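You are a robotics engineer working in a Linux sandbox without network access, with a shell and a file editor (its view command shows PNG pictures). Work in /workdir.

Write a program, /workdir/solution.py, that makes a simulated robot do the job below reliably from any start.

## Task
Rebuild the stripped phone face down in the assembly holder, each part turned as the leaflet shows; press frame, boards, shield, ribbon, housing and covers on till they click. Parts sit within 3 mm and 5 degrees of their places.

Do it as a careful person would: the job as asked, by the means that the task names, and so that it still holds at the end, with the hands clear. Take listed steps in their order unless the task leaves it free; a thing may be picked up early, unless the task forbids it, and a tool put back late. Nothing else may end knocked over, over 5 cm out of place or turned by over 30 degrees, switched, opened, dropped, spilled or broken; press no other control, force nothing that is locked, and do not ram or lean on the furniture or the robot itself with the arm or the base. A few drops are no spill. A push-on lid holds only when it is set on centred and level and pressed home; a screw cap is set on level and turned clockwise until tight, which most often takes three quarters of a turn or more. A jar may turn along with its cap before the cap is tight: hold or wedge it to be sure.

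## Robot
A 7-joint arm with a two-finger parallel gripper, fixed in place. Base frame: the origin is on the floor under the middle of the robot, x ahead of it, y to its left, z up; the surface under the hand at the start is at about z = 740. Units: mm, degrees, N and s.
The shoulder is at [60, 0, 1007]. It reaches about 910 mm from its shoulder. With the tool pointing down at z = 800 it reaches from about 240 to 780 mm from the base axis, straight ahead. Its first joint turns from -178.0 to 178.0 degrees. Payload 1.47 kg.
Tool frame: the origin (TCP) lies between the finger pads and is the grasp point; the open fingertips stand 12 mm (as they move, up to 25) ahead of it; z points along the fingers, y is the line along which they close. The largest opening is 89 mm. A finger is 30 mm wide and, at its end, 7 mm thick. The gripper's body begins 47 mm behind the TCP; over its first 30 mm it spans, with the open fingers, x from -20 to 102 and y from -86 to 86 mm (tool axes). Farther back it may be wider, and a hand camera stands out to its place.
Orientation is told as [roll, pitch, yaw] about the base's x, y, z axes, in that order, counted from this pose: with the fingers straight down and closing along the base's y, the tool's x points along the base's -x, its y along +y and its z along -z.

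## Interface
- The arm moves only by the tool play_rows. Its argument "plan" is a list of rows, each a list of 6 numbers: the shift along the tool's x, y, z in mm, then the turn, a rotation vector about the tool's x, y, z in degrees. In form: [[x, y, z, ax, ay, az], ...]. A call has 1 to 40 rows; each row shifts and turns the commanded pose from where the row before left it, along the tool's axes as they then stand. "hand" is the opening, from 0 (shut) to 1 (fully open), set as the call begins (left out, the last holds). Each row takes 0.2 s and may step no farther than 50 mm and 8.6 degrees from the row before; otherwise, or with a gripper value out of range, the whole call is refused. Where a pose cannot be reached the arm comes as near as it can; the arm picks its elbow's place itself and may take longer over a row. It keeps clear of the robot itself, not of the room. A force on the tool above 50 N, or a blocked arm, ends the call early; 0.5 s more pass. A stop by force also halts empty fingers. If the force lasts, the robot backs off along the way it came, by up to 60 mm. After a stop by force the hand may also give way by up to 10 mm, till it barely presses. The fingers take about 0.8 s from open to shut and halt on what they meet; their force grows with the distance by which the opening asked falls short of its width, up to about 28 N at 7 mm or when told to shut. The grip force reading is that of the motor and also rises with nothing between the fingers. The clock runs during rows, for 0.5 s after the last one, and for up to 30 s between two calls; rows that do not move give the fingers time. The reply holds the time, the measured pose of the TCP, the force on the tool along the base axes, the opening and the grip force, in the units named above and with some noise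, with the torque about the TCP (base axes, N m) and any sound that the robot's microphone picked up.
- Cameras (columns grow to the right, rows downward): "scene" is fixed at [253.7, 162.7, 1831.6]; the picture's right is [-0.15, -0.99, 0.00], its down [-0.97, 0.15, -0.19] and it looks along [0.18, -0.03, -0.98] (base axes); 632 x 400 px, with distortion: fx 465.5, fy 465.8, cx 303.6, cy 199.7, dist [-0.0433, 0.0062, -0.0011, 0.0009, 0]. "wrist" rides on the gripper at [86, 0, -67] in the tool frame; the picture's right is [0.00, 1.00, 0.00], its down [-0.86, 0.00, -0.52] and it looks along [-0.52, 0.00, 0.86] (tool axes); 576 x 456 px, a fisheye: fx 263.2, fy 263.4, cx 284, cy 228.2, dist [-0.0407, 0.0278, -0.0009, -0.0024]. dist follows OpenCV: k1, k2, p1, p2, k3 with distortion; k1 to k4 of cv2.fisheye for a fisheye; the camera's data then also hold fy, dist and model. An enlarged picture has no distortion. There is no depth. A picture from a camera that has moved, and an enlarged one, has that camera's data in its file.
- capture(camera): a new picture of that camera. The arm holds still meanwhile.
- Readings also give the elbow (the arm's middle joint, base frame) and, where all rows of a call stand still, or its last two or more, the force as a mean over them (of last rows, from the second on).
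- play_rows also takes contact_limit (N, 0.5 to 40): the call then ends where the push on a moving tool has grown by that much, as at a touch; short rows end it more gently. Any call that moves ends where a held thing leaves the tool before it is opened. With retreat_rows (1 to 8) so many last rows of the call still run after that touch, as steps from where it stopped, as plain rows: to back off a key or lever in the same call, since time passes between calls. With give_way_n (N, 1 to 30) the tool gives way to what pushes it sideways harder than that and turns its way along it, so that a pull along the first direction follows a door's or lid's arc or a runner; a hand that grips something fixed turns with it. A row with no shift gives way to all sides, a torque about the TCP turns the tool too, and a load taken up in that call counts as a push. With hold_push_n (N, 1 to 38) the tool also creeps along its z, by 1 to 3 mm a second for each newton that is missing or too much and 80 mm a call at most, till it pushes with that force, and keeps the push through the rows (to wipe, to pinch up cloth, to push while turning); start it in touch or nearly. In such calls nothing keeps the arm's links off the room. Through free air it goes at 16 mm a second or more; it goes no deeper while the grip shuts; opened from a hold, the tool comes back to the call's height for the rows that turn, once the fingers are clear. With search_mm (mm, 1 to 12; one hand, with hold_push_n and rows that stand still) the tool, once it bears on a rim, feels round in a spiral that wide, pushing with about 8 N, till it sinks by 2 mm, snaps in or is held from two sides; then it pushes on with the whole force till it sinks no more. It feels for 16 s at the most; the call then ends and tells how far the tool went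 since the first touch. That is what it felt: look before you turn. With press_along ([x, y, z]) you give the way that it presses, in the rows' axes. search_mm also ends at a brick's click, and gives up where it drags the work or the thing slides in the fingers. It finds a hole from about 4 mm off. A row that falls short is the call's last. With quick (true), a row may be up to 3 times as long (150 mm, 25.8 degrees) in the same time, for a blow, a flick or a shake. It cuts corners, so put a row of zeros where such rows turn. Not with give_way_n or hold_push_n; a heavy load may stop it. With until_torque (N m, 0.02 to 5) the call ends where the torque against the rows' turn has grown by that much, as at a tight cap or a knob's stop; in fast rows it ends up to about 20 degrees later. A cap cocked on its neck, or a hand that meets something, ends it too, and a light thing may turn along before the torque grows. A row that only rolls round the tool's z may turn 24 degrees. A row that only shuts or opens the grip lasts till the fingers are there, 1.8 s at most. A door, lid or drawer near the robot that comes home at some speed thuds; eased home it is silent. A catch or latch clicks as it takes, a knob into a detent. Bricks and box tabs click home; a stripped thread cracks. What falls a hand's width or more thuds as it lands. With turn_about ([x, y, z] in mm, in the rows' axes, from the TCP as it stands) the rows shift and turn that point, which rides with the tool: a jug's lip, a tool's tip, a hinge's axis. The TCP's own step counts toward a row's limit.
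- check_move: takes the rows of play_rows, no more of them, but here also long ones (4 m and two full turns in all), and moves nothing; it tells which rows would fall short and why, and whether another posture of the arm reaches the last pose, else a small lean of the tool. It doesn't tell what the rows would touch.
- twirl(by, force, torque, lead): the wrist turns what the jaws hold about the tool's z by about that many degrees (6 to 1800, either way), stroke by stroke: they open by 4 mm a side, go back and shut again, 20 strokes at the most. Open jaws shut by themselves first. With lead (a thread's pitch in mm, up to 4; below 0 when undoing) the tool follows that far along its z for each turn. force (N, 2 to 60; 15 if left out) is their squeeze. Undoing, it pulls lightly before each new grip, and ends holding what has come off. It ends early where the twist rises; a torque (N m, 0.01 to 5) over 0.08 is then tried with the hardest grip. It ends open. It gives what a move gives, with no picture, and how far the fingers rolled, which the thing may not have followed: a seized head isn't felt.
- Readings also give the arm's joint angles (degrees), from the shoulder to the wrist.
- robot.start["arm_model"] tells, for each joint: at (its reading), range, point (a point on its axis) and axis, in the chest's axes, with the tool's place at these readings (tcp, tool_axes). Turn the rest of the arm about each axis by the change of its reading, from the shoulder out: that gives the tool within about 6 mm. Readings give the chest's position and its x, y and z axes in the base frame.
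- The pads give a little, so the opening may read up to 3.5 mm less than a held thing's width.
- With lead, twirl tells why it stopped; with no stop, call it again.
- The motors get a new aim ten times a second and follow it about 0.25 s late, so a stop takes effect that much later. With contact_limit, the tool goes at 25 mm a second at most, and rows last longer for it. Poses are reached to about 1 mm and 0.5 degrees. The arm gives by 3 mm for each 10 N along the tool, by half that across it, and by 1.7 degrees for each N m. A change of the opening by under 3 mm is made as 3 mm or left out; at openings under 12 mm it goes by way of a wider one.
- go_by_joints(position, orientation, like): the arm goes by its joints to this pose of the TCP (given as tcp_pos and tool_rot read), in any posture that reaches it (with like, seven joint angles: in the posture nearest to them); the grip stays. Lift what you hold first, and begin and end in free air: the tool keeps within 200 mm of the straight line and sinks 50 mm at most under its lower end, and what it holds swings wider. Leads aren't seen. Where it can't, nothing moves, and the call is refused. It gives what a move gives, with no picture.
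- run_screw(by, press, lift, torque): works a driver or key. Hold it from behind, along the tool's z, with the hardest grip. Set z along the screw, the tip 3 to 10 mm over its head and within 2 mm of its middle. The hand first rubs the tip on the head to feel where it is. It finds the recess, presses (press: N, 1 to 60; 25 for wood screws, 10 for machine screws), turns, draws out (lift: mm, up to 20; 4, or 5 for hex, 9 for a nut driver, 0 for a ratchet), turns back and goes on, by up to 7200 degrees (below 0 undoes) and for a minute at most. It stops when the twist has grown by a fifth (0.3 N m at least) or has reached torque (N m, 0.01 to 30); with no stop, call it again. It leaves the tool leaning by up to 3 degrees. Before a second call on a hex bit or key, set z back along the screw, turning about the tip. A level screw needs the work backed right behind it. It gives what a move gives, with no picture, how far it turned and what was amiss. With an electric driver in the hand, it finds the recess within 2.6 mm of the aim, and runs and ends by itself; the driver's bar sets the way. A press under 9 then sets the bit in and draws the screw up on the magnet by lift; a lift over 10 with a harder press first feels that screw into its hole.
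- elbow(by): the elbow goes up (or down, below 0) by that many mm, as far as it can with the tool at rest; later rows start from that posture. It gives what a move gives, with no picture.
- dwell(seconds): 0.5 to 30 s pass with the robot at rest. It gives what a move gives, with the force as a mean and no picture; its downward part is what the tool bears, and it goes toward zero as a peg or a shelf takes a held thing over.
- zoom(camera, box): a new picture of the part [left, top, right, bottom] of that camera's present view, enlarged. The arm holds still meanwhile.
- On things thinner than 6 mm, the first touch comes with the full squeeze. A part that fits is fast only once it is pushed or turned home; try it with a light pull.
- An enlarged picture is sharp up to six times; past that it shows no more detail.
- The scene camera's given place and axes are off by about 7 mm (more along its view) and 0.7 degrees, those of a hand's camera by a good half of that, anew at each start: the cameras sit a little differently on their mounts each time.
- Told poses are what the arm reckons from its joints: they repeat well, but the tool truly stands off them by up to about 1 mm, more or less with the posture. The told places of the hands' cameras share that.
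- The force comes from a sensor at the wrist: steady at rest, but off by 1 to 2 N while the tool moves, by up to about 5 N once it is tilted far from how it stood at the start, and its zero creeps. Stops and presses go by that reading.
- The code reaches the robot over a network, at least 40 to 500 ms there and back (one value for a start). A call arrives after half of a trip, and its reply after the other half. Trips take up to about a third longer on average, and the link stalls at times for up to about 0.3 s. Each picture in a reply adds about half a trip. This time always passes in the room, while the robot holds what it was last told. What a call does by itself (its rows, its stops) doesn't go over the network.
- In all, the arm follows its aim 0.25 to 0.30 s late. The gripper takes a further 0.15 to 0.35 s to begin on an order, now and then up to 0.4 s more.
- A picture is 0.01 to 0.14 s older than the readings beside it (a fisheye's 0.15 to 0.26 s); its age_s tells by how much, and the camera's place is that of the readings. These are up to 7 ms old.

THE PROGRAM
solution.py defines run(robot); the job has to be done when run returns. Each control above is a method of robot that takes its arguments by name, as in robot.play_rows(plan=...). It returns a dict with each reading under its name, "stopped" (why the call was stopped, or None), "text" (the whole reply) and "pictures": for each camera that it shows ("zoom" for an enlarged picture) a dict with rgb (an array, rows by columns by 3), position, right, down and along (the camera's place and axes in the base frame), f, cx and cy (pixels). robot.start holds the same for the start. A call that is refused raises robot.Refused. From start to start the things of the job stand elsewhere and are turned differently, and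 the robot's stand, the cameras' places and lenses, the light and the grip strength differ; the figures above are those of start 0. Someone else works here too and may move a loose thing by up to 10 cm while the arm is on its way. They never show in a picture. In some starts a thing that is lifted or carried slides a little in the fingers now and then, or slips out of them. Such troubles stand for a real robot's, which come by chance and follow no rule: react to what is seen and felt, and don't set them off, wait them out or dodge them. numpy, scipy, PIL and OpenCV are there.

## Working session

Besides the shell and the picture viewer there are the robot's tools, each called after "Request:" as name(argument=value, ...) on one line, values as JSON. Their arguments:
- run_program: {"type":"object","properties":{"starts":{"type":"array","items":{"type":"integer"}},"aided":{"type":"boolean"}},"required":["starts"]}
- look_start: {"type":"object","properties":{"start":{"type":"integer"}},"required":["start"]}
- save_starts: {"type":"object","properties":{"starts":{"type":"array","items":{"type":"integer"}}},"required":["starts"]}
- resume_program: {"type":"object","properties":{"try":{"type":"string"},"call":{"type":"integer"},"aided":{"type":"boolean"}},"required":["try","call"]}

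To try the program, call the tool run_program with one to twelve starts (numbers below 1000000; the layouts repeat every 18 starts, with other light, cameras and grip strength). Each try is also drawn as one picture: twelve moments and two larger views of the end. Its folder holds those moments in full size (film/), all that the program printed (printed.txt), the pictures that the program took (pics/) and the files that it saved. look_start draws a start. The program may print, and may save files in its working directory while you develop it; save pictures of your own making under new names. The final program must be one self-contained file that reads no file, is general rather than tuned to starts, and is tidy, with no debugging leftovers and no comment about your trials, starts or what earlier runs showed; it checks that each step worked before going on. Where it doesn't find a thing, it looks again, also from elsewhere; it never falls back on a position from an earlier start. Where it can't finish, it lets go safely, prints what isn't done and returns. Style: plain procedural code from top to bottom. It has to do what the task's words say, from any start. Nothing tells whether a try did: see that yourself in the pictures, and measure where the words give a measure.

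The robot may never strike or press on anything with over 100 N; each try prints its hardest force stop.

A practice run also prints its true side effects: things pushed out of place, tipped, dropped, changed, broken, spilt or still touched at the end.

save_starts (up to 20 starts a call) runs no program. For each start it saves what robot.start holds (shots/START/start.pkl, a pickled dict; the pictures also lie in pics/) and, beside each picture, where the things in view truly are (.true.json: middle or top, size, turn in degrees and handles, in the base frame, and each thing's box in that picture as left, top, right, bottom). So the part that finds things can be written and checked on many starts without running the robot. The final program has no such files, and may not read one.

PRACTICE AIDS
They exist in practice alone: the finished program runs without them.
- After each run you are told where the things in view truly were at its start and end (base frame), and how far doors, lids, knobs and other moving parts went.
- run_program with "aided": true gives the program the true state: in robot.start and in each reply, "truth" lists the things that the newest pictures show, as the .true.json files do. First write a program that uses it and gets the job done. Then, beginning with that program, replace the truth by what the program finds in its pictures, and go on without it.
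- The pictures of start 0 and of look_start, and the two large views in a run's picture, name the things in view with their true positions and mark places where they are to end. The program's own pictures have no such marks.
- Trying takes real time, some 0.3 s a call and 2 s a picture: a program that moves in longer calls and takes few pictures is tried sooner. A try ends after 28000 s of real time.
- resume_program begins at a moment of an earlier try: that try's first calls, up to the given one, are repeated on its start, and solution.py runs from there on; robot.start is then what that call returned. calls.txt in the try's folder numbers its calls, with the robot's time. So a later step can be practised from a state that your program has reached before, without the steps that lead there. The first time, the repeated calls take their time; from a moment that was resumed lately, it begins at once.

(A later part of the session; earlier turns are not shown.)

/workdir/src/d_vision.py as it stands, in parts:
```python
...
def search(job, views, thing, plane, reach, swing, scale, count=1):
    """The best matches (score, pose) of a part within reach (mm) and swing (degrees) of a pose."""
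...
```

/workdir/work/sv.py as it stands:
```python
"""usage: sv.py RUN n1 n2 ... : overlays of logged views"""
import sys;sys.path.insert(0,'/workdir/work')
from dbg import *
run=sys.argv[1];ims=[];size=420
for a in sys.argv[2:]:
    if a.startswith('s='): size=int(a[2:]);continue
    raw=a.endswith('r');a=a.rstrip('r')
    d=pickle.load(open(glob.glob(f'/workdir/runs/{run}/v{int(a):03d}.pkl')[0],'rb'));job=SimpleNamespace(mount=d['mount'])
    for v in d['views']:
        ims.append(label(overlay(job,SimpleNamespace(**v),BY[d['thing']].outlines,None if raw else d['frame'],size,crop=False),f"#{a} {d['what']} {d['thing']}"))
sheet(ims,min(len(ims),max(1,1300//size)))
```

View /workdir/runs/042_start66/film.png

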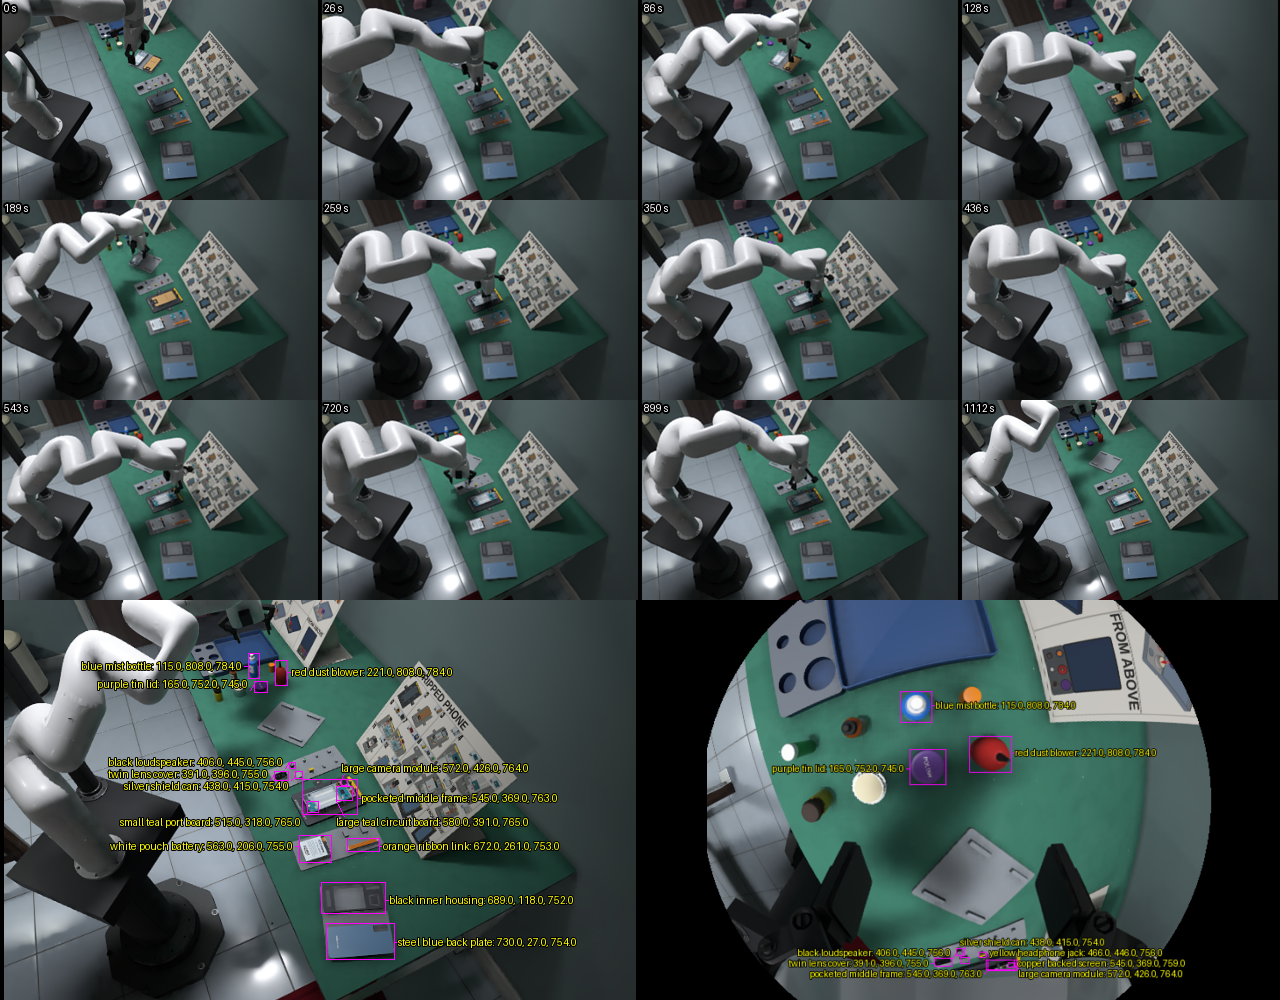

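```bash
cd /workdir; awk '$1>=423 && $1<=500' runs/042_start75/log.txt | grep -v -E " (settle|base|spot) " | cut -c1-140 | head -22; grep -h "guesses battery" runs/042_*/log.txt runs/041_start57/log.txt | cut -c1-130;  python3 work/sv.py 042_start75 s=325 53 54
```

```text
 423   983 sight battery 0.36 0.55 (404.80 361.63 763.16 | -135.07 | -0.7 -0.5) #58
 423   983 drag? 117.18 117.18 (4.72 -4.44 14.11 | -90.00 | 0.1 -0.0) (94.74 -4.44 5.08 | -90.03 | 0.1 -0.0)
 425  1015 touched -0.02
 428  1035 dragged -19.32 [-0.4, 0.9, 2.7]
 433  1050 guesses battery [(0.75, 449.0, 201.0, -46), (0.35, 498.0, 246.0, 136), (0.27, 388.0, 362.0, 47)]
 437  1059 sight battery 0.64 0.94 (451.54 203.05 757.85 | -45.27 | -0.2 -0.1) #59
 437  1059 grip (0.00 12.17 -3.38 | 0.00 | 12.0 0.0) True 17.30
 440  1070 gripped 55.90 27.40 [0.4, 0.6, 0.6]
 441  1070 held battery 1.00 1.00 (0.15 -11.32 -16.36 | -0.03 | -11.9 0.0) #60
 444  1076 held battery 1.00 1.00 (0.16 -11.31 -16.35 | -0.04 | -11.9 0.0) #61
 455  1092 down False (0.15 0.14 5.62 | -0.07 | 0.1 0.3) [0.4, 0.5, -0.3]
 461  1105 sight battery 0.67 0.91 (398.34 361.40 765.72 | -45.20 | -0.3 -0.0) #62
 461  1105 inspect 0.91 (-0.00 -0.14 -0.19 | -0.29 | -0.2 -0.0) 0.91 (-0.07 -0.10 -0.04 | -0.31 | -0.1 -0.0)
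 461  1105 placed battery 4 (-0.07 -0.10 -0.04 | -0.31 | -0.1 -0.0) 0 
 461  1105 SNAP battery
 465  1120 sight shield 0.54 0.87 (265.09 383.87 755.78 | -43.01 | -0.1 -0.1) #63
 465  1120 grip (0.00 2.00 -6.50 | 0.00 | 0.0 0.0) True 5.42
 471  1135 gripped 19.20 28.00 [0.1, 0.5, 0.2]
 472  1135 held shield 1.00 1.00 (0.20 -2.37 -19.27 | 0.24 | -0.1 0.6) #64
 475  1140 held shield 0.97 0.97 (0.20 -2.36 -19.25 | 0.40 | 0.2 0.7) #65
 486  1156 down False (-0.31 -0.06 4.78 | -0.35 | 0.3 0.6) [0.3, 0.6, 0.7]
 492  1167 sight shield 0.59 1.00 (435.56 391.86 768.23 | -46.21 | -0.4 -0.3) #66
  35    51 guesses battery [(0.73, 359.0, 210.0, -67), (0.38, 456.0, 242.0, -151), (0.36, 297.0, 53.0, -137), (0.26, 578.0, 203.0,
  35    53 guesses battery [(0.69, 427.0, -48.0, -94), (0.28, 563.0, 421.0, -180), (0.26, 367.0, -169.0, 8), (0.21, 607.0, 328.0, 
  35    53 guesses battery [(0.72, 562.0, 209.0, -53), (0.4, 550.0, 193.0, -142), (0.34, 677.0, 119.0, 115), (0.33, 560.0, -10.0, 
  35    62 guesses battery [(0.71, 422.0, 175.0, -48), (0.44, 483.0, 203.0, -132), (0.4, 464.0, 214.0, 134), (0.3, 105.0, 622.0, -
  35    55 guesses battery [(0.7, 358.0, -221.0, -177), (0.25, 342.0, -318.0, 88), (0.21, 432.0, 195.0, -113), (0.19, 380.0, -431.
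 373   871 guesses battery [(0.63, 362.0, -213.0, -89), (0.22, 447.0, -134.0, 0), (0.13, 339.0, -318.0, 84)]
  35    55 guesses battery [(0.67, 566.0, 214.0, -48), (0.36, 552.0, 198.0, -137), (0.22, 627.0, 102.0, -53), (0.2, 240.0, 433.0, 
  30    57 guesses battery [(0.72, 436.0, -118.0, -90), (0.31, 453.0, -241.0, 56), (0.28, 560.0, 140.0, -179), (0.22, 436.0, -12.0
  35    52 guesses battery [(0.73, 325.0, -152.0, -94), (0.36, 539.0, -497.0, 93), (0.32, 345.0, -360.0, 0), (0.27, 383.0, -297.0,
  35    52 guesses battery [(0.68, 360.0, -99.0, -71), (0.32, 503.0, -205.0, 88), (0.3, 421.0, 451.0, 176), (0.21, 387.0, 459.0, 9
  35    58 guesses battery [(0.68, 377.0, -161.0, -81), (0.24, 459.0, -275.0, 84), (0.24, 525.0, 363.0, -2), (0.22, 387.0, 9.0, -2
  35    55 guesses battery [(0.73, 364.0, -93.0, -85), (0.29, 461.0, 457.0, 162), (0.26, 388.0, -214.0, 98), (0.2, 428.0, 476.0, 7
  35    49 guesses battery [(0.62, 442.0, 210.0, -132), (0.45, 442.0, 228.0, 53), (0.4, 353.0, 475.0, -128), (0.3, 137.0, 580.0, -
 415   943 guesses battery [(0.55, 431.0, 216.0, 49), (0.3, 403.0, 364.0, -134), (0.28, 539.0, 146.0, 147)]
 433  1050 guesses battery [(0.75, 449.0, 201.0, -46), (0.35, 498.0, 246.0, 136), (0.27, 388.0, 362.0, 47)]
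  35    51 guesses battery [(0.62, 442.0, 210.0, -132), (0.41, 309.0, 40.0, -133), (0.39, 353.0, 478.0, -133), (0.29, 140.0, 585.0
 409   874 guesses battery [(0.7, 439.0, 219.0, -43), (0.23, 540.0, 149.0, -34), (0.17, 408.0, 361.0, -127)]
```

View /workdir/work/t.png

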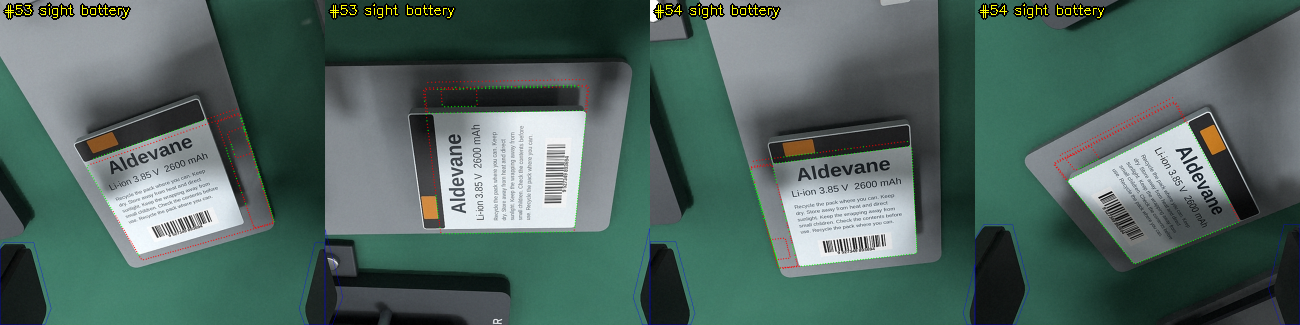

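```bash
cd /workdir/work; python3 - <<'EOF'
import re,glob,collections
R=collections.defaultdict(list)
for d in sorted(glob.glob('/workdir/runs/042_*')+glob.glob('/workdir/runs/041_*')):
    L=open(d+'/log.txt').read().split('\n')
    for l,nx in zip(L,L[1:]):
        m=re.search(r' sight ([a-z ]+?) (-?[0-9.]+) ([0-9.]+) \(.* #(\d+)',l)
        if m and re.search(r' (grip|base|stray|drag\?|face) ',nx):
            R[m.group(1)].append((float(m.group(2)),float(m.group(3)),d.split('_start')[1]+'#'+m.group(4)))
for k,v in R.items():
    v.sort(key=lambda x:x[0]+x[1]);print(k[:12].ljust(12),len(v),' '.join('%.2f/%.2f %s'%x for x in v[:6]),'| min share %.2f'%min(x[1] for x in v))
EOF
awk '$1>=214 && $1<=262' ../runs/042_start67/log.txt | grep -v -E " (settle|base) " | cut -c1-120 | head -24
```

```text
selfie camer 74 0.86/0.69 52#2 0.83/0.74 54#36 0.80/0.78 54#33 0.86/0.73 52#10 0.87/0.75 52#42 0.87/0.75 52#46 | min share 0.69
screen       48 0.68/0.60 71#2 0.60/0.70 72#5 0.62/0.68 70#9 0.60/0.71 61#8 0.60/0.72 66#2 0.56/0.76 63#5 | min share 0.60
frame        73 0.44/0.64 61#13 0.43/0.66 74#10 0.45/0.65 72#9 0.39/0.71 74#9 0.44/0.67 63#9 0.45/0.69 61#12 | min share 0.64
large board  72 0.75/0.82 58#17 0.80/0.77 67#15 0.79/0.79 71#14 0.80/0.79 75#17 0.78/0.82 61#18 0.78/0.82 74#15 | min share 0.77
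small board  72 0.75/0.76 57#19 0.74/0.77 64#20 0.74/0.77 71#16 0.76/0.76 59#19 0.69/0.85 66#20 0.77/0.78 52#28 | min share 0.76
gold camera  51 0.92/0.74 71#21 0.89/0.79 61#24 0.92/0.77 74#24 0.91/0.80 54#24 0.91/0.83 65#21 0.89/0.85 73#25 | min share 0.74
large camera 48 0.68/0.85 67#30 0.66/0.88 72#28 0.66/0.89 70#32 0.65/0.92 60#28 0.64/0.94 57#31 0.70/0.89 52#37 | min share 0.85
ear speaker  51 0.94/0.76 71#33 0.94/0.78 61#35 0.92/0.80 61#32 0.94/0.79 52#41 0.91/0.82 64#33 0.93/0.80 74#32 | min share 0.76
vibration mo 51 0.51/0.85 55#46 0.51/0.88 70#45 0.79/0.71 52#50 0.65/0.86 64#41 0.68/0.84 61#43 0.66/0.90 60#40 | min share 0.71
loudspeaker  47 0.73/0.84 74#44 0.81/0.79 56#44 0.80/0.82 59#45 0.66/0.96 69#46 0.76/0.89 55#51 0.77/0.88 57#47 | min share 0.79
headphone ja 49 0.50/0.72 54#48 0.74/0.67 52#58 0.72/0.81 55#55 0.76/0.81 75#52 0.80/0.80 59#46 0.79/0.81 67#51 | min share 0.67
battery      49 0.29/0.54 75#55 0.34/0.51 75#54 0.36/0.55 75#58 0.59/0.78 61#55 0.54/0.84 73#54 0.58/0.83 65#55 | min share 0.51
shield       77 0.52/0.76 54#58 0.54/0.75 72#57 0.46/0.84 74#58 0.52/0.79 52#67 0.55/0.77 62#61 0.54/0.78 74#54 | min share 0.75
ribbon       66 0.84/0.76 61#64 0.81/0.80 61#65 0.85/0.80 72#63 0.85/0.81 61#61 0.82/0.85 73#66 0.83/0.85 65#65 | min share 0.76
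housing      66 0.45/0.60 61#70 0.45/0.63 74#68 0.47/0.63 61#69 0.46/0.65 72#67 0.51/0.61 52#77 0.46/0.66 72#68 | min share 0.60
back plate   67 0.74/0.65 75#82 0.47/0.93 63#77 0.72/0.71 58#74 0.74/0.69 73#76 0.72/0.71 74#72 0.61/0.83 60#72 | min share 0.65
lens cover   66 0.67/0.74 73#82 0.73/0.70 61#76 0.75/0.70 71#74 0.71/0.76 71#77 0.82/0.66 53#73 0.68/0.80 73#81 | min share 0.66
 214   590 spot large camera 0.07 (300.69 537.63 754.80 | -48.15 | 0.0 0.0)
 216   595 spot large camera 0.57 (199.71 395.15 754.80 | -42.65 | 0.0 0.0)
 218   601 spot large camera 0.24 (198.03 395.79 754.80 | -35.42 | 0.0 0.0)
 218   601 sight large camera 0.57 0.85 (199.30 396.31 756.80 | -34.17 | -0.0 -0.0) #25
 220   607 spot large camera 0.56 (199.82 395.24 754.80 | -53.25 | 0.0 0.0)
 222   612 spot large camera 0.49 (198.48 395.32 754.80 | -39.41 | 0.0 0.0)
 222   612 sight large camera 0.56 0.86 (199.36 396.27 756.56 | -34.11 | -0.1 -0.1) #26
 224   617 guesses large camera [(0.55, 293.0, 528.0, -42), (0.21, 241.0, 472.0, -42), (0.14, 327.0, 502.0, -42)]
 226   622 spot large camera 0.66 (296.96 525.80 750.80 | -42.14 | 0.0 0.0)
 228   627 spot large camera 0.05 (298.69 535.71 750.80 | -52.65 | 0.0 0.0)
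 230   632 spot large camera 0.10 (236.57 474.52 750.80 | -61.01 | 0.0 0.0)
 255   661 guesses large camera [(0.65, 295.0, 531.0, -40), (0.39, 189.0, 383.0, -28), (0.37, 199.0, 396.0, -53), (0.19,
 257   674 spot large camera 0.75 (295.23 528.18 754.80 | -43.83 | 0.0 0.0)
 259   679 spot large camera 0.61 (291.69 528.34 754.80 | -42.17 | 0.0 0.0)
 259   679 sight large camera 0.75 0.97 (294.02 530.85 759.22 | -42.87 | 0.1 0.1) #27
 259   679 grip (0.00 -5.00 -6.50 | 0.00 | 0.0 0.0) True 5.89
```

```bash
cd /workdir; ls runs/042_start67/pics | wc -l; ls runs/042_start67/pics | sed -n '1,3p'; sed -n '214p;228p' runs/042_start67/calls.txt | cut -c1-200; grep -n zoom runs/042_start67/calls.txt | awk -F: '{print NR": "$0}' | grep -E ": +(21[3-5]|22[5-9])[ .:]|:(21[3-5]|22[5-9]):" | cut -c1-120
```

```text
420
000_scene.json
000_scene.png
000_wrist.json
214 590.7 s zoom
228 626.9 s zoom
84: 214:214 590.7 s zoom
90: 226:226 621.8 s zoom
91: 228:228 626.9 s zoom
```

```bash
cd /workdir; ls runs/042_start67/pics | grep png | sed -n '84,95p' | tr '\n' ' '; python3 - <<'EOF'
import cv2,glob,numpy as np
F=sorted(glob.glob('/workdir/runs/042_start67/pics/*zoom*.png'))
ims=[cv2.resize(cv2.imread(F[i-1]),(400,316)) for i in (84,90,91)]
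print([F[i-1][-20:] for i in (84,90,91)])
cv2.imwrite('/workdir/work/t.png',np.hstack(ims))
EOF
```

```text
247_zoom.png 249_zoom.png 251_zoom.png 254_zoom.png 256_zoom.png 258_zoom.png 260_zoom.png 262_zoom.png 264_zoom.png 266_zoom.png 269_zoom.png 271_zoom.png ['67/pics/251_zoom.png', '67/pics/264_zoom.png', '67/pics/266_zoom.png']
```

View /workdir/work/t.png

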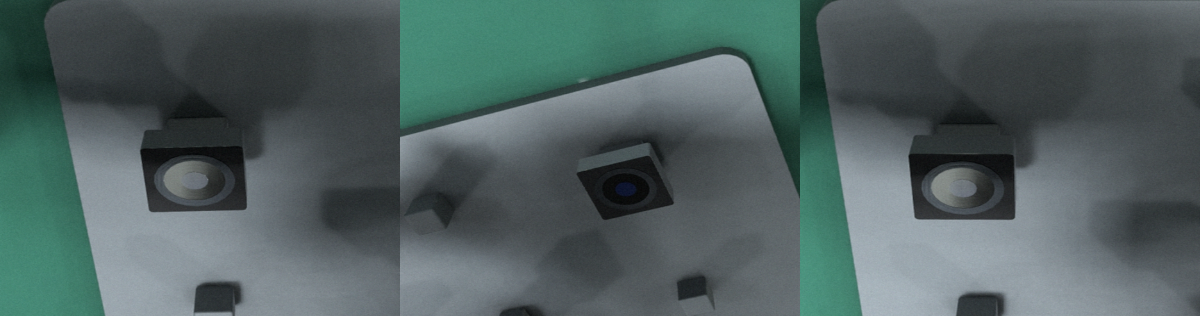

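```bash
cd /workdir; ls; wc -l src/*.py; cat work/mk.sh; cat work/ed.py
```

```text
pics
runs
shots
solution.py
src
start0
work
   29 src/a_head.py
   80 src/a_math.py
  102 src/b_parts.py
  144 src/c_geo.py
  301 src/d_vision.py
  204 src/e_survey.py
  765 src/f_handle.py
   39 src/g_run.py
 1664 total
#!/bin/bash
# usage: mk.sh [tail]   builds work/core.py, and solution.py = core + tail
cd /workdir; cat src/*.py > work/core.py
if [ -n "$1" ]; then cat work/core.py "$@" > solution.py; fi
import glob
def sub(a,b,n=1):
    hits=[f for f in sorted(glob.glob('/workdir/src/*.py')) if a in open(f).read()]
    assert len(hits)==1,(hits,a)
    s=open(hits[0]).read()
    assert n!=1 or s.count(a)==1,(s.count(a),a)
    open(hits[0],'w').write(s.replace(a,b))
def func(name,new):
    """replace a whole top-level function"""
    import re
    hits=[f for f in sorted(glob.glob('/workdir/src/*.py')) if re.search(r'^def %s\('%name,open(f).read(),re.M)]
    assert len(hits)==1,(hits,name)
    s=open(hits[0]).read()
    i=re.search(r'^def %s\('%name,s,re.M).start()
    m=re.search(r'\n\n\n(?=\S)',s[i:])
    j=i+m.start() if m else len(s.rstrip('\n'))
    if new.strip(): s=s[:i]+new.strip('\n')+s[j:]
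    else: s=s[:i-3]+s[j:]
    open(hits[0],'w').write(s)
```

```bash
cd /workdir; cat src/f_handle.py
```

```text
# ---------------------------------------------------------------- getting about

def reachable(job, hand, opening=FULL_OPENING):
    """Whether the arm reaches a pose without flipping its wrist, and clear of the leaflet."""
    _, radius, twist = polar(hand)
    wrist = polar(hand @ pose(z=190))[1]
    return (min(radius, wrist) > 215 and wrist < 716 and radius - wrist < 0.3 * (wrist - 130) and abs(twist) < 150
            and clear_of_leaflet(job, hand, opening))


def low_points(hand):
    """The points on the gripper's body, its camera and the wrist that wouldn't clear the holder's pins."""
    points = apply(hand, np.vstack([corners(np.arange(-88, 89, 22), (-21, 103), (47, 77)),
                                    corners((-40, 0, 40), [-40], np.arange(110, 260, 20))]))
    return points[points[:, 2] < TABLE + 34]


def untangle(job):
    """Takes up the usual posture again, high over the table, where the arm has wound itself out of it."""
    bearing, joints = polar(job.hand)[0], job.reply["joint angles"]
    if joints[5] < 5 or max(abs(joints[0] - bearing), abs(joints[2]), abs(joints[4])) > 75:
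        move(job, raised(job.aim, 100))
        move(job, from_polar(bearing, 480, polar(job.aim)[2], TABLE + 330))
        take_posture(job, bearing)
        job.log("UNTANGLE", joints, job.reply["joint angles"])


def travel(job, target, **options):
    """Goes to the target by way of a height that clears the holder's pins, and round the leaflet."""
    if job.grip is None:
        untangle(job)
    height = max(TABLE + 68, min(job.aim[2, 3], target[2, 3]))
    start, end = (at_height(frame, max(frame[2, 3], height)) for frame in (job.aim, target))
    stops = [start, end]
    middle = (np.array(polar(start)) + polar(end)) / 2
    for inward in (40, 80, 120, 160):
        if all(clear_of_leaflet(job, frame) for a, b in zip(stops, stops[1:]) for frame in path(a, b, 20, 8)[1:-1]):
            break
        stops = [start, from_polar(middle[0], np.clip(middle[1] - inward, 260, 690), middle[2], height), end]
    stops = stops[int(start[2, 3] == job.aim[2, 3]):] + [target] * int(end[2, 3] != target[2, 3])
    if not move(job, *stops, rest=4, **options):
        return False
    drift = inverse(job.aim) @ job.hand
    job.aim = job.aim @ nudge(np.r_[0.6 * drift[:3, 3], 0.3 * turn_of(drift)])
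    return True


def rise(job, by):
    return move(job, raised(job.aim, by), step=6, rest=0)


def settle(job, target, point, tolerance):
    """Brings a point that rides with the hand onto its place, to a tolerance in x, y, z and yaw.

    The arm halts up to half a millimetre off and skips smaller steps, so it goes out and back
    along each axis that is off, and comes down afresh, till the readings agree.
    """
    tilt = inverse(level(target)) @ target
    for attempt in range(24):
        error = np.r_[apply(target, point) - apply(job.hand, point), wrap(yaw_of(target) - yaw_of(job.hand))]
        off = np.abs(error) > np.array(tolerance) * (1 + attempt / 20)
        if not off.any():
            break
        x, y, z, yaw = np.r_[job.aim[:3, 3], yaw_of(job.aim)] + off * error * np.where(np.abs(error) > 0.8, 1, 0.25)
        swing = 2.2 + attempt * 0.37 % 0.9
        dx, dy, _, turn = off * swing * (-1) ** attempt
        stops = [pose(x + dx, y + dy, z + swing, yaw + turn / 2), pose(x, y, z + swing, yaw), pose(x, y, z, yaw)]
        if not move(job, *[stop @ tilt for stop in stops], rest=0):
            return False
    job.log("settle", attempt, error)
    return True


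def set_opening(job, opening):
    return move(job, rest=5, opening=opening)


# ---------------------------------------------------------------- room for the fingers

def seat_of(job, stage):
    return job.phone @ stage.seat


def loose_parts(job, name):
    """The other parts that are still to be fitted, with their likeliest poses."""
    return [(other.part, job.guesses[other.part.name][0]) for other in STAGES
            if other.part.name != name and other not in job.placed and job.guesses.get(other.part.name)]


def obstacles(job, stage):
    """The things, with their poses, that the fingers have to miss when they handle a part."""
    fitted = [(other.part, seat_of(job, other)) for other in job.placed]
    return [(HOLDER, job.holder)] + fitted + job.pedestals + loose_parts(job, stage.part.name)


def map_ground(job, thing, frame):
    """Notes where the table is bare round a part that lies on it. Anywhere else a rest may stand."""
    plane = at_height(level(frame), TABLE + REST_HEIGHT / 2)
    job.ground = plane, np.zeros((2 * GROUND_REACH + 1,) * 2, bool)
    if frame[2, 3] - skew(thing, frame) - thing.size[2] < TABLE + REST_HEIGHT - 1.5:
        bare, seen = np.any([table_map(job, [view], plane, GROUND_REACH, 1) for view in job.views], 0)
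        bare = np.where(seen, bare, table_map(job, overviews(job), plane, GROUND_REACH, 1)[0])
        cells = np.moveaxis(np.indices(bare.shape)[::-1], 0, 2) - GROUND_REACH
        own = depth_inside(thing.outlines[0], cells) > -1.5 - 0.6 * thing.size[2]
        job.ground = plane, cv2.medianBlur((bare | own).astype(np.uint8), 5) > 0


def heights(job, things, points):
    """The height of the tallest thing at each point."""
    plane, bare = job.ground
    columns, rows, _ = np.clip(apply(inverse(plane), points) + GROUND_REACH + 0.5, 0, 2 * GROUND_REACH).astype(int).T
    tallest = TABLE + REST_HEIGHT * ~bare[rows, columns]
    for thing, frame in things:
        if np.linalg.norm(points[:, :2] - frame[:2, 3], axis=1).min() < np.linalg.norm(thing.size[:2]) / 2:
            local, height = apply(inverse(level(frame)), points), np.full(len(points), -np.inf)
            for outline in thing.outlines + thing.studs:
                height[depth_inside(outline, local) > 0] = outline.z if outline.colour else -np.inf
            tallest = np.maximum(tallest, frame[2, 3] + height)
    return tallest


def footprint(tips, width, opening, length=32):
    """Points under the fingertips, as they move between width and opening."""
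    across = np.arange(width / 2 - 0.2, opening / 2 + 8, 0.7)
    return apply(tips, corners(np.r_[-across, across], np.linspace(-length / 2, length / 2, 27), [0]))


def room_under(job, things, tips, width, opening):
    """How far the fingertips can sink from a pose before they, or the knuckles beside them, meet something."""
    knuckles = footprint(tips @ pose(z=KNUCKLE_HEIGHT), width + 14, opening + 20, 26)
    points = np.vstack([footprint(tips, width, opening), knuckles])
    return (points[:, 2] - heights(job, things, points)).min()


def release_opening(width):
    return max(width + 3.5, 12.2)


def stances(length):
    """Ways to stand the fingers along a part: their shift and lean, and what speaks against each.

    Leaning a little, their corner bites on a thin part. Leaning more, the hand reaches farther.
    """
    limit, edge = max(14, length // 2 - 18), length // 2 - 3
    return ([(shift, 0, 0.06 * abs(shift) + 0.6 * max(0, abs(shift) - limit + 6))
             for shift in np.arange(-limit, limit + 1)]
            + [(12.5 + spot, 12, 12 + 0.15 * abs(spot)) for spot in np.arange(-edge, edge + 1, 2)]
            + [(13, lean, lean) for lean in (20, 35, 45)])


def grips(job, stage, seen):
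    """The ways to take a part that was seen at this pose, the best first.

    Each has the fingertips' pose in the part's frame and the width between them, and tells whether
    the part can be set onto its seat in that grip. The squeeze rights a small part that is tilted.
    """
    thing, things, seat = stage.part, obstacles(job, stage), seat_of(job, stage)
    frame = level(seen) if is_small(thing) else seen
    options = []
    for turn in (0, 180, 90, 270):
        width, length = thing.size[:2][::1 if turn % 180 == 0 else -1]
        slope = abs((inverse(frame) @ seen @ pose(yaw=turn))[2, 1])
        for shift, lean, cost in stances(length) if width < 75 else ():
            tips = pose(yaw=turn) @ pose(0, shift - 15, pitch=lean) @ pose(0, 15)
            depth = min(stage.depth, room_under(job, things, frame @ tips, width, width + 7) - 0.3)
            tips = raised(tips, -depth)
            hand = tips @ pose(z=lead(width))
            if (depth < (min(2.2, thing.size[2] - 1.5) if lean else 2.2) or len(low_points(frame @ hand))
                    or not reachable(job, frame @ hand, width + 7)):
                continue
            lift = 0.5 - room_under(job, things, seat @ tips, width, release_opening(width))
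            direct = lean < 15 and lift < 8.5 and reachable(job, seat @ hand)
            failures = sum(8 + 22 * (apart(failed.frame @ failed.tips, frame @ tips) < 8)
                           for failed in job.failed_grips if failed.lean == lean)
            cost += ((max(lift, 0) if direct else 20) + 2 * (stage.depth - depth) + (0, 1, 2, 1)[turn // 90]
                     + 40 * slope + failures)
            options.append(SimpleNamespace(frame=frame, tips=tips, width=width, depth=depth, lean=lean, lift=lift,
                                           direct=direct, cost=cost))
    return sorted(options, key=lambda option: option.cost)


# ---------------------------------------------------------------- looking at a part

def look_at(job, thing, frame, margin):
    half = thing.size[:2] / 2 + margin
    return look(job, apply(frame, corners((-half[0], half[0]), (-half[1], half[1]), [0])))


def view_from(job, thing, frame, margin, height, twists):
    """A picture of a thing from over it, at the first twist of the hand that will do, or None."""
    bearing, radius, _ = polar(frame)
    foot = from_polar(bearing, max(radius, 245), 0, max(frame[2, 3], TABLE + 16))
    foot = foot @ pose(pitch=np.clip((radius - 690) / 4, 0, 35))
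    for higher in (0, 40, 80):
        for twist in twists:
            hand = foot @ pose(z=height + higher, yaw=twist)
            if reachable(job, hand) and travel(job, hand, opening=FULL_OPENING):
                return look_at(job, thing, frame, margin)
    return None


def upright(job, thing, frame):
    """Of the poses in which a part looks the same, the one that is turned most like the phone."""
    turn = yaw_of(frame) - yaw_of(job.phone)
    return frame @ pose(yaw=wrap(turn, thing.period) - turn)


def is_small(thing):
    return thing.size.max() < 20


def shows_marks(job, views, thing, frame):
    """Whether the marks on a part's top show, as they don't where it lies upside down."""
    marks = thing.outlines[1:]
    return not marks or refine(job, views, marks, frame, (0.3, 0.3, 0.3, 0.2, 0.2, 0.5), 0.4)[1] > 0.42


def spot_any_height(job, view, thing, guess, reach, swing):
    """The best match (score, pose) near a guess; where that is poor, at another height if one is clearly better."""
    best = spot(job, view, thing, guess, reach, swing)
    for dz in (9, -9, 18, 27):
        if best[0] < 0.45 and TABLE - 4 < guess[2, 3] + dz - thing.size[2] < TABLE + 37:
            match = spot(job, view, thing, raised(guess, dz), reach, swing)
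            best = match if match[0] > best[0] + 0.08 else best
    return best


def sight(job, thing, guess, reach, swing):
    """Measures a part near a guess, from two sides. Returns its pose, or None where it isn't there."""
    guess = upright(job, thing, guess)
    twist = np.clip(polar(guess)[2], -80, 80)
    side = -1 if twist > 0 else 1
    views, frames, best = [], [], 0.0
    for height, turns in ((65, (70, -70, 110)), (50, (0, -30, -60))):
        view = view_from(job, thing, guess, max(reach, 19), height, twist + side * np.array(turns))
        if view is None:
            return None
        score, guess = (spot if views else spot_any_height)(job, view, thing, level(guess), reach, swing)
        job.log("spot", thing.name, score, guess)
        if score < 0.1:
            return None
        views.append(view)
        frames.append(guess)
        reach, swing, best = min(reach, 14), min(swing, 10), max(best, score)
    guess[:3, 3] = crossing(job, views, frames)
    frames = [spot(job, view, thing, guess, 1.8, 3)[1] for view in views]
    guess = frames[1]
    guess[:3, 3] = crossing(job, views, frames)
    frame, share = measure(job, views, thing, guess)
    best = max(best, spot(job, views[1], thing, frame, 1.8, 3)[0])
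    job.log("sight", thing.name, best, share, frame, views=views, frame=frame, thing=thing)
    within_other = any(covers(other, place, frame[:3, 3]) and frame[2, 3] - thing.size[2] < place[2, 3] - 2.5
                       for other, place in loose_parts(job, thing.name) if area(other) > 2 * area(thing))
    least_score, least_share = (0.33, 0.64) if is_small(thing) else (0.2, 0.5)
    if best < least_score or share < least_share or within_other or not shows_marks(job, views, thing, frame):
        return None
    job.views = views
    map_ground(job, thing, frame)
    return upright(job, thing, frame)


def see_held(job, stage, held, spread):
    """Measures how a part sits in the hand, which may differ from held by spread (mm along y and z).

    Returns its pose in the hand's frame, or None.
    """
    thing = stage.part
    view = look_at(job, thing, job.hand @ held, 7)
    eye = (inverse(view.hand) @ camera_pose(job, view))[:3, 3]
    ray = (inverse(view.hand) @ spot(job, view, thing, view.hand @ held, 5, 2)[1])[:3, 3] - eye
    fixed, found = 1 + np.argmin(spread), held.copy()
    found[:3, 3] = eye + ray * (held[fixed, 3] - eye[fixed]) / ray[fixed]
    if abs(found[0, 3] - held[0, 3]) > 2:
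        found[0, 3] = held[0, 3]
    along = np.abs(held[:3, :3].T @ np.r_[1, spread])
    fits = [refine(job, [view], thing.outlines, view.hand @ start, (*along, 1.5, 1.5, 0.3)) for start in (held, found)]
    frame, share = max(fits, key=lambda fit: fit[1])
    job.log("held", thing.name, fits[0][1], fits[1][1], inverse(view.hand) @ frame, views=[view], frame=frame, thing=thing)
    return inverse(view.hand) @ frame if share > 0.5 else None


def find_phone(job, stage, views, place):
    """Where the phone lies in these pictures, by the thing on which a part (now at place) is aligned."""
    stack = [(HOLDER, pose(z=-PAD_HEIGHT))] + [(other.part, other.seat) for other in job.placed]
    first = [thing.name for thing, _ in stack].index(stage.on.name)
    views = [altered(view, free=view.free.copy()) for view in views]
    for thing, frame in [(thing, job.phone @ seat) for thing, seat in stack[first + 1:]] + [(stage.part, place)]:
        half = thing.size[:2] / 2 + 0.9
        for view in views:
            blot(job, view, frame, (-half[0], half[0]), (-half[1], half[1]), (-thing.size[2], 0.3))
    guess, spread = job.phone @ stack[first][1], (1, 1, 0.02, 0.02, 0.02, 0.3)
    fits = [refine(job, views, stage.on.outlines, guess @ pose(*start), spread)
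            for start in corners((0, -1.2, 1.2), (0, -1.2, 1.2), [0])]
    frame, share = max(fits, key=lambda fit: fit[1] - 0.02 * apart(fit[0], guess))
    job.log("base", stage.on.name, fits[0][1], share, inverse(guess) @ frame)
< truncated lines 298-463 >
...b.hand.copy()


def drag(job, tips, start, end):
    """Drags a part from one pose to another, under the shut fingertips."""
    if lower_onto(job, tips):
        job.log("touched", job.hand[2, 3] - lead(job.opening) - tips[2, 3])
        move(job, at_height(level(end), start[2, 3]) @ inverse(level(start)) @ job.aim,
             step=1.0, turn=2.0, rest=0, hold_push_n=3.0)
        job.log("dragged", job.hand[2, 3] - lead(job.opening) - tips[2, 3], job.reply["ft_force"])
    lift_off(job)


def drag_clear(job, stage, frame):
    """Drags a part out of a tight place, if it can to where the fingers can take it."""
    thing, things, options = stage.part, obstacles(job, stage), []
    top, foot = frame[2, 3] + skew(thing, frame), frame[2, 3] - skew(thing, frame) - thing.size[2]
    body = apply(frame, corners(*[np.linspace(-half, half, 7) for half in thing.size[:2] / 2], [0]))
    for distance in (8, 12, 16, 22, 35, 55, 90):
        for heading in range(0, 360, 15):
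            way = pose(*frame[:2, 3], top, yaw_of(job.holder) + heading)
            shift = pose(*way[:2, 1] * distance)
            fingers = heights(job, things, apply(way, corners(np.arange(-7.5, 8), np.arange(-2, distance + 29), [0])))
            knuckles = corners(np.arange(-18, 19), np.arange(26), [0])
            hindered = knuckles[heights(job, things, apply(way, knuckles)) > top + KNUCKLE_HEIGHT, 1].max(initial=0)
            ground = heights(job, things, np.vstack([body + way[:3, 1] * far for far in np.arange(distance, 2, -3)]))
            tried = sum(np.allclose(other[:2, :2], way[:2, :2], atol=0.5) for other in job.drags)
            cost = (hindered + 0.3 * abs(distance - 16) + 40 * max(0, fingers.max() - top + 1) + 20 * tried
                    + 150 * np.mean(ground > foot + 2.5))
            if shut_hand(job, way @ pose(0, 13)) is not None:
                options.append((cost, way, at_height(shift @ level(frame), ground[:len(body)].max() + thing.size[2])))
    if not options:
        raise Trouble(f"the {thing.name} lies out of reach")
    options.sort(key=lambda option: option[0])
    roomy = (option for option in options[:40] if option[0] < options[0][0] + 40
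             and any(grip.depth > min(4, thing.size[2] - 1) for grip in grips(job, stage, option[2])))
    _, way, target = next(roomy, options[0])
    job.log("drag?", _, options[0][0], inverse(job.holder) @ way, inverse(job.holder) @ target)
    job.drags.append(way)
    drag(job, way @ pose(0, 13), frame, target)
    job.guesses[thing.name] = [target]


def clips_due(job, stage):
    return sum(bool(other.press) for other in job.placed + [stage])


def press(job, stage, frame):
    """Pushes a part home with the shut fingers, harder by steps till it snaps.

    The arm gives outward under a load, so the push is aimed a little toward the shoulder.
    """
    for x, y in stage.press:
        if job.clips < clips_due(job, stage) and lower_onto(job, level(frame) @ pose(x, y)):
            bearing = np.radians(polar(job.hand)[0])
            way = (job.aim @ HAND_TO_TOOL)[:3, :3].T @ [-0.32 * np.cos(bearing), -0.32 * np.sin(bearing), -0.95]
            for force in (14, 17, 21, 27, 38):
                move(job, rest=9, hold_push_n=force, press_along=way.tolist())
                job.log("press", force, job.reply.get("heard"), inverse(seat_of(job, stage)) @ job.hand @ pose(z=-lead(0)), job.reply["ft_force"])
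                if "snap" in (job.reply.get("heard") or ""):
                    break
            lift_off(job)


# ---------------------------------------------------------------- parts that are astray

def way_up(job, thing, frame, turn):
    """Of a block's two poses, the one in which the part's top faces along y, or None."""
    ways, scores = (level(frame), level(frame) @ pose(yaw=180)), []
    for way in ways:
        face = way @ pose(0, thing.size[2] / 2, -thing.size[1 - turn // 90] / 2, pitch=-90) @ pose(yaw=turn)
        view = view_from(job, thing, face, 6, 25, polar(way)[2] + np.array([0, 35, -35]))
        scores.append(spot(job, view, thing, face, 1.8, 3)[0] if view else 0.0)
        if view: job.log("face", scores[-1], way, views=[view], frame=face, thing=thing)
        if scores[-1] > 0.4:
            return way
    return ways[np.argmax(scores)] if max(scores) > max(0.25, 2 * min(scores)) else None


def blocks_of(thing):
    """The plain blocks as which a part shows on its sides (with the turn of its top) and upside down."""
    (width, length, height), body = thing.size, thing.outlines[0]
    sides = [((width, height, length), 0), ((length, height, width), 90)][:1 if width == length else 2]
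    back = part(thing.name, body.colour, (max(width, length), min(width, length), height), body.radius, 180, [])
    return [(part(thing.name, body.colour, size, 0.3, 180, []), turn)
            for size, turn in sides if size[2] < 3 * height] + [(back, None)]


def is_loose(job, stage, block, frame):
    """Whether a block stands on what is known to be there, rather than being a piece of it."""
    ground = heights(job, obstacles(job, stage), apply(frame, corners((-1, 1), (-1, 1), [0]))).min()
    return frame[2, 3] - block.size[2] > ground - 2.6


def turn_up(job, stage, near):
    """Looks for a small part that lies on its side or upside down, and takes a step toward righting it.

    near is a picture of the place where it was last seen, or None. Returns whether it was found.
    """
    thing, found = stage.part, []
    for block, turn in blocks_of(thing):
        z = TABLE + 4 + block.size[2]
        matches = candidates(job, block, z, 2)
        if near is not None:
            close = search(job, [near], block, at_height(near.plane, z), 125, 180, search_scale(block), 3)
            matches += [(1.5 * score, guess) for score, guess in close if over_table(job, guess)]
        found += [(score, guess, block, turn) for score, guess in matches if score > 0.3]
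    for score, guess, block, turn in sorted(found, key=lambda match: -match[0])[:8]:
        job.log("side?", turn, score, guess)
        frame = sight(job, block, guess, 22, 25)
        if frame is None or not is_loose(job, stage, block, frame):
            continue
        if turn is None:
            job.guesses[thing.name] = [frame @ pose(yaw=90 * (thing.size[0] < thing.size[1]))]
            if shows_marks(job, job.views, thing, job.guesses[thing.name][0]):
                return True
        else:
            frame = way_up(job, thing, frame, turn)
        if frame is not None:
            job.guesses[thing.name] = [frame]
            tip_over(job, altered(stage, part=block), frame, turn is None)
            return True
    return False


def tip_over(job, stage, frame, either_way):
    """Takes a block at the fingers' far corner and lets it go leaning, or else moves it into the open."""
    options = grips(job, stage, frame)
    if not options:
        return drag_clear(job, stage, frame)
    corner = [grip for grip in options if grip.lean == 0 and grip.depth > min(5, stage.part.size[2] - 1)
              and grip.tips[1, 1] * grip.tips[1, 3] > 12.5 and (either_way or grip.tips[1, 1] > 0)]
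    grip = corner[0] if corner else options[0]
    grip.direct = False
    held = pick(job, stage, grip)
    if held is not None:
        topples = np.degrees(np.arctan2(*stage.part.size[1:]))
        set_aside(job, stage, held, np.clip(topples + 10, 55, 74) if corner else 0.0)


def look_near(job, thing, last):
    """Looks for a part round the place where it was last seen. Returns the picture, or None."""
    plane = at_height(level(last), TABLE + 5 + thing.size[2])
    view = view_from(job, thing, plane, 125, 190, (0, 70, -70, 110, -110))
    if view is not None:
        view.plane = plane
        hide_leaflet(job, [view])
        list_guesses(job, thing, search(job, [view], thing, plane, 125, 180, search_scale(thing), 3))
    return view


def check_guesses(job, thing):
    """The pose of a part at the first of its likely places that bears a close look, or None."""
    for guess in job.guesses[thing.name]:
        frame = sight(job, thing, guess, 22, 25)
        if frame is not None:
            job.guesses[thing.name] = [frame]
            return frame
    return None


def locate(job, stage):
    """Finds a part, right way up, where it was last seen or near there, or else looks over the table anew."""
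    thing, offsets, at_hand = stage.part, [8, 24, 16, 0], False
    for _ in range(12):
        last, near = job.guesses[thing.name][:1], None
        frame = check_guesses(job, thing)
        if frame is None and last:
            near = look_near(job, thing, last[0])
            frame = check_guesses(job, thing)
        if frame is None and not at_hand:
            if not offsets:
                break
            look_round(job, [thing], offsets.pop(0))
            frame = check_guesses(job, thing)
        if frame is not None:
            return frame
        job.guesses[thing.name] = []
        at_hand = is_small(thing) and turn_up(job, stage, near)
    raise Trouble(f"the {thing.name} wasn't found")


def lies_on_something(job, stage, frame):
    things = [(HOLDER, job.holder)] + loose_parts(job, stage.part.name)
    return any(covers(thing, place, frame[:3, 3], 3) for thing, place in things if area(thing) > area(stage.part))


def shift(job, stage, frame, to_seat):
    """Takes a part to its seat, or else to a spot on the table where it is easier to grip."""
    options = grips(job, stage, frame)
    if not options:
        return drag_clear(job, stage, frame)
    held = pick(job, stage, options[0])
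    if held is not None and to_seat and options[0].direct:
        place(job, stage, held)
    elif held is not None:
        set_aside(job, stage, held)


def clear_strays(job):
    """Takes small parts that lie on the holder or on other parts out of the way."""
    for stage in STAGES:
        name = stage.part.name
        if is_small(stage.part) and (job.scores[name] < 0.3 or lies_on_something(job, stage, job.guesses[name][0])):
            for _ in range(6):
                frame = locate(job, stage)
                job.log("stray", name, frame, inverse(job.holder) @ frame, lies_on_something(job, stage, frame))
                if not lies_on_something(job, stage, frame):
                    break
                shift(job, stage, frame, False)
            else:
                raise Trouble(f"the {name} couldn't be taken out of the way")


# ---------------------------------------------------------------- fitting a part

def skew(thing, frame):
    """How much higher a part's highest corner lies than its middle."""
    return np.abs(frame[2, :2]) @ thing.size[:2] / 2


def prod(job, stage, frame):
    """Pushes a part that rides on its pocket's rim toward its low side, with the corner of the leaning fingers.

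    Returns whether there was room for that.
    """
    thing, things, seat = stage.part, obstacles(job, stage), seat_of(job, stage)
    uphill = pose(*frame[:3, 3], np.degrees(np.arctan2(frame[0, 2], -frame[1, 2])))
    edge = np.abs(uphill[:3, 1] @ frame[:3, :2]) @ thing.size[:2] / 2
    needed = (frame @ pose(z=-thing.size[2]) - seat)[:3, 3] @ uphill[:3, 1]
    options = []
    for aside in (0, -2, 2, -4, 4):
        start, end = (uphill @ pose(aside, edge + y, 0, pitch=20) @ pose(0, 15) for y in (4.5, 0.5 - max(needed, 1)))
        depth = min(3.0, *(room_under(job, things, tips, 0, 0) - 0.3 for tips in (start, end)))
        hands = [shut_hand(job, raised(tips, -depth)) for tips in (start, end)]
        if depth + skew(thing, frame) > 1.5 and all(hand is not None for hand in hands):
            options.append((0.1 * abs(aside) - depth, hands))
    job.log("prod", edge, needed, [o[0] for o in options])
    if not options:
        return False
    start, end = min(options, key=lambda option: option[0])[1]
    if travel(job, raised(start, 18), opening=0):
        touch(job, start, 2.0, 3.0)
        job.log("prod down", inverse(start) @ job.hand, bool(job.reply["stopped"]))
        touch(job, at_height(end, job.aim[2, 3]), 3.0, 1.0)
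        job.log("prod end", inverse(end) @ job.hand, bool(job.reply["stopped"]), job.reply["ft_force"])
    lift_off(job)
    return True


def coax(job, stage, frame):
    """Slides a part that has just missed its seat onto it; one that is tilted, by its high edge toward its low side."""
    thing, seat, things = stage.part, seat_of(job, stage), obstacles(job, stage)
    way, anchor = seat[:2, 3] - (frame @ pose(z=-thing.size[2]))[:2, 3], level(frame)
    if skew(thing, frame) > 0.6:
        downhill = frame[:2, 2] / np.linalg.norm(frame[:2, 2])
        way, anchor = way + 1.5 * downhill, pose(*-5 * downhill) @ anchor
    way *= 1 + 0.6 / max(np.linalg.norm(way), 0.3)

    def cost(tips):
        low = at_height(tips, seat[2, 3] + 0.5)
        room = min(room_under(job, things, place, 0, 0) for place in (low, pose(*way) @ low))
        return max(0.5 - room, 0) + 0.05 * apart(tips, anchor) + 50 * (shut_hand(job, tips) is None)

    tips = min((anchor @ pose(yaw=turn) @ pose(x, y)
                for turn in (0, 90) for x in (0, -3, 3) for y in range(-10, 11, 2)), key=cost)
    job.log("coax", way, inverse(level(frame)) @ tips, cost(tips))
    drag(job, tips, frame, pose(*(frame[:2, 3] + way), 0, yaw_of(seat)))


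def install(job, stage):
    """Brings a part onto its seat and presses it home, with a look after each step."""
    name, presses = stage.part.name, 0
    job.failed_grips, job.drags = [], []
    for attempt in range(10):
        frame = locate(job, stage)
        if apart(frame, seat_of(job, stage)) < 6:
            frame = inspect(job, stage, frame)
        off = inverse(seat_of(job, stage)) @ frame
        distance, turn, proud = np.hypot(*off[:2, 3]), abs(yaw_of(off)), off[2, 3]
        if distance < 6: job.log("placed", name, attempt, off, job.clips - clips_due(job, stage), TRUTH(job, stage))
        in_line = distance < 1.2 and turn < 4 and skew(stage.part, off) < (1.6 if stage.press else 0.6)
        loose = stage.press and job.clips < clips_due(job, stage) and presses < 3
        if in_line and not loose and proud < (2.0 if stage.press else 1.2):
            break
        if in_line and loose and proud < 3:
            press(job, stage, frame)
            presses += 1
        elif distance < 5 and turn < 20 and not (attempt == 4 and grips(job, stage, frame)):
            on_rim = is_small(stage.part) and skew(stage.part, off) > 0.6
            if not (on_rim and attempt % 3 < 2 and prod(job, stage, frame)):
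                coax(job, stage, frame)
        else:
            shift(job, stage, frame, True)
    else:
        raise Trouble(f"the {name} couldn't be seated")
    if job.clips < clips_due(job, stage):
        print(f"The {name} lies flush, but no click was heard.")
        job.log("NOTE no click")
    if stage.part is FRAME:
        job.phone = frame @ inverse(stage.seat)
    job.clips = clips_due(job, stage)
    job.placed.append(stage)
```

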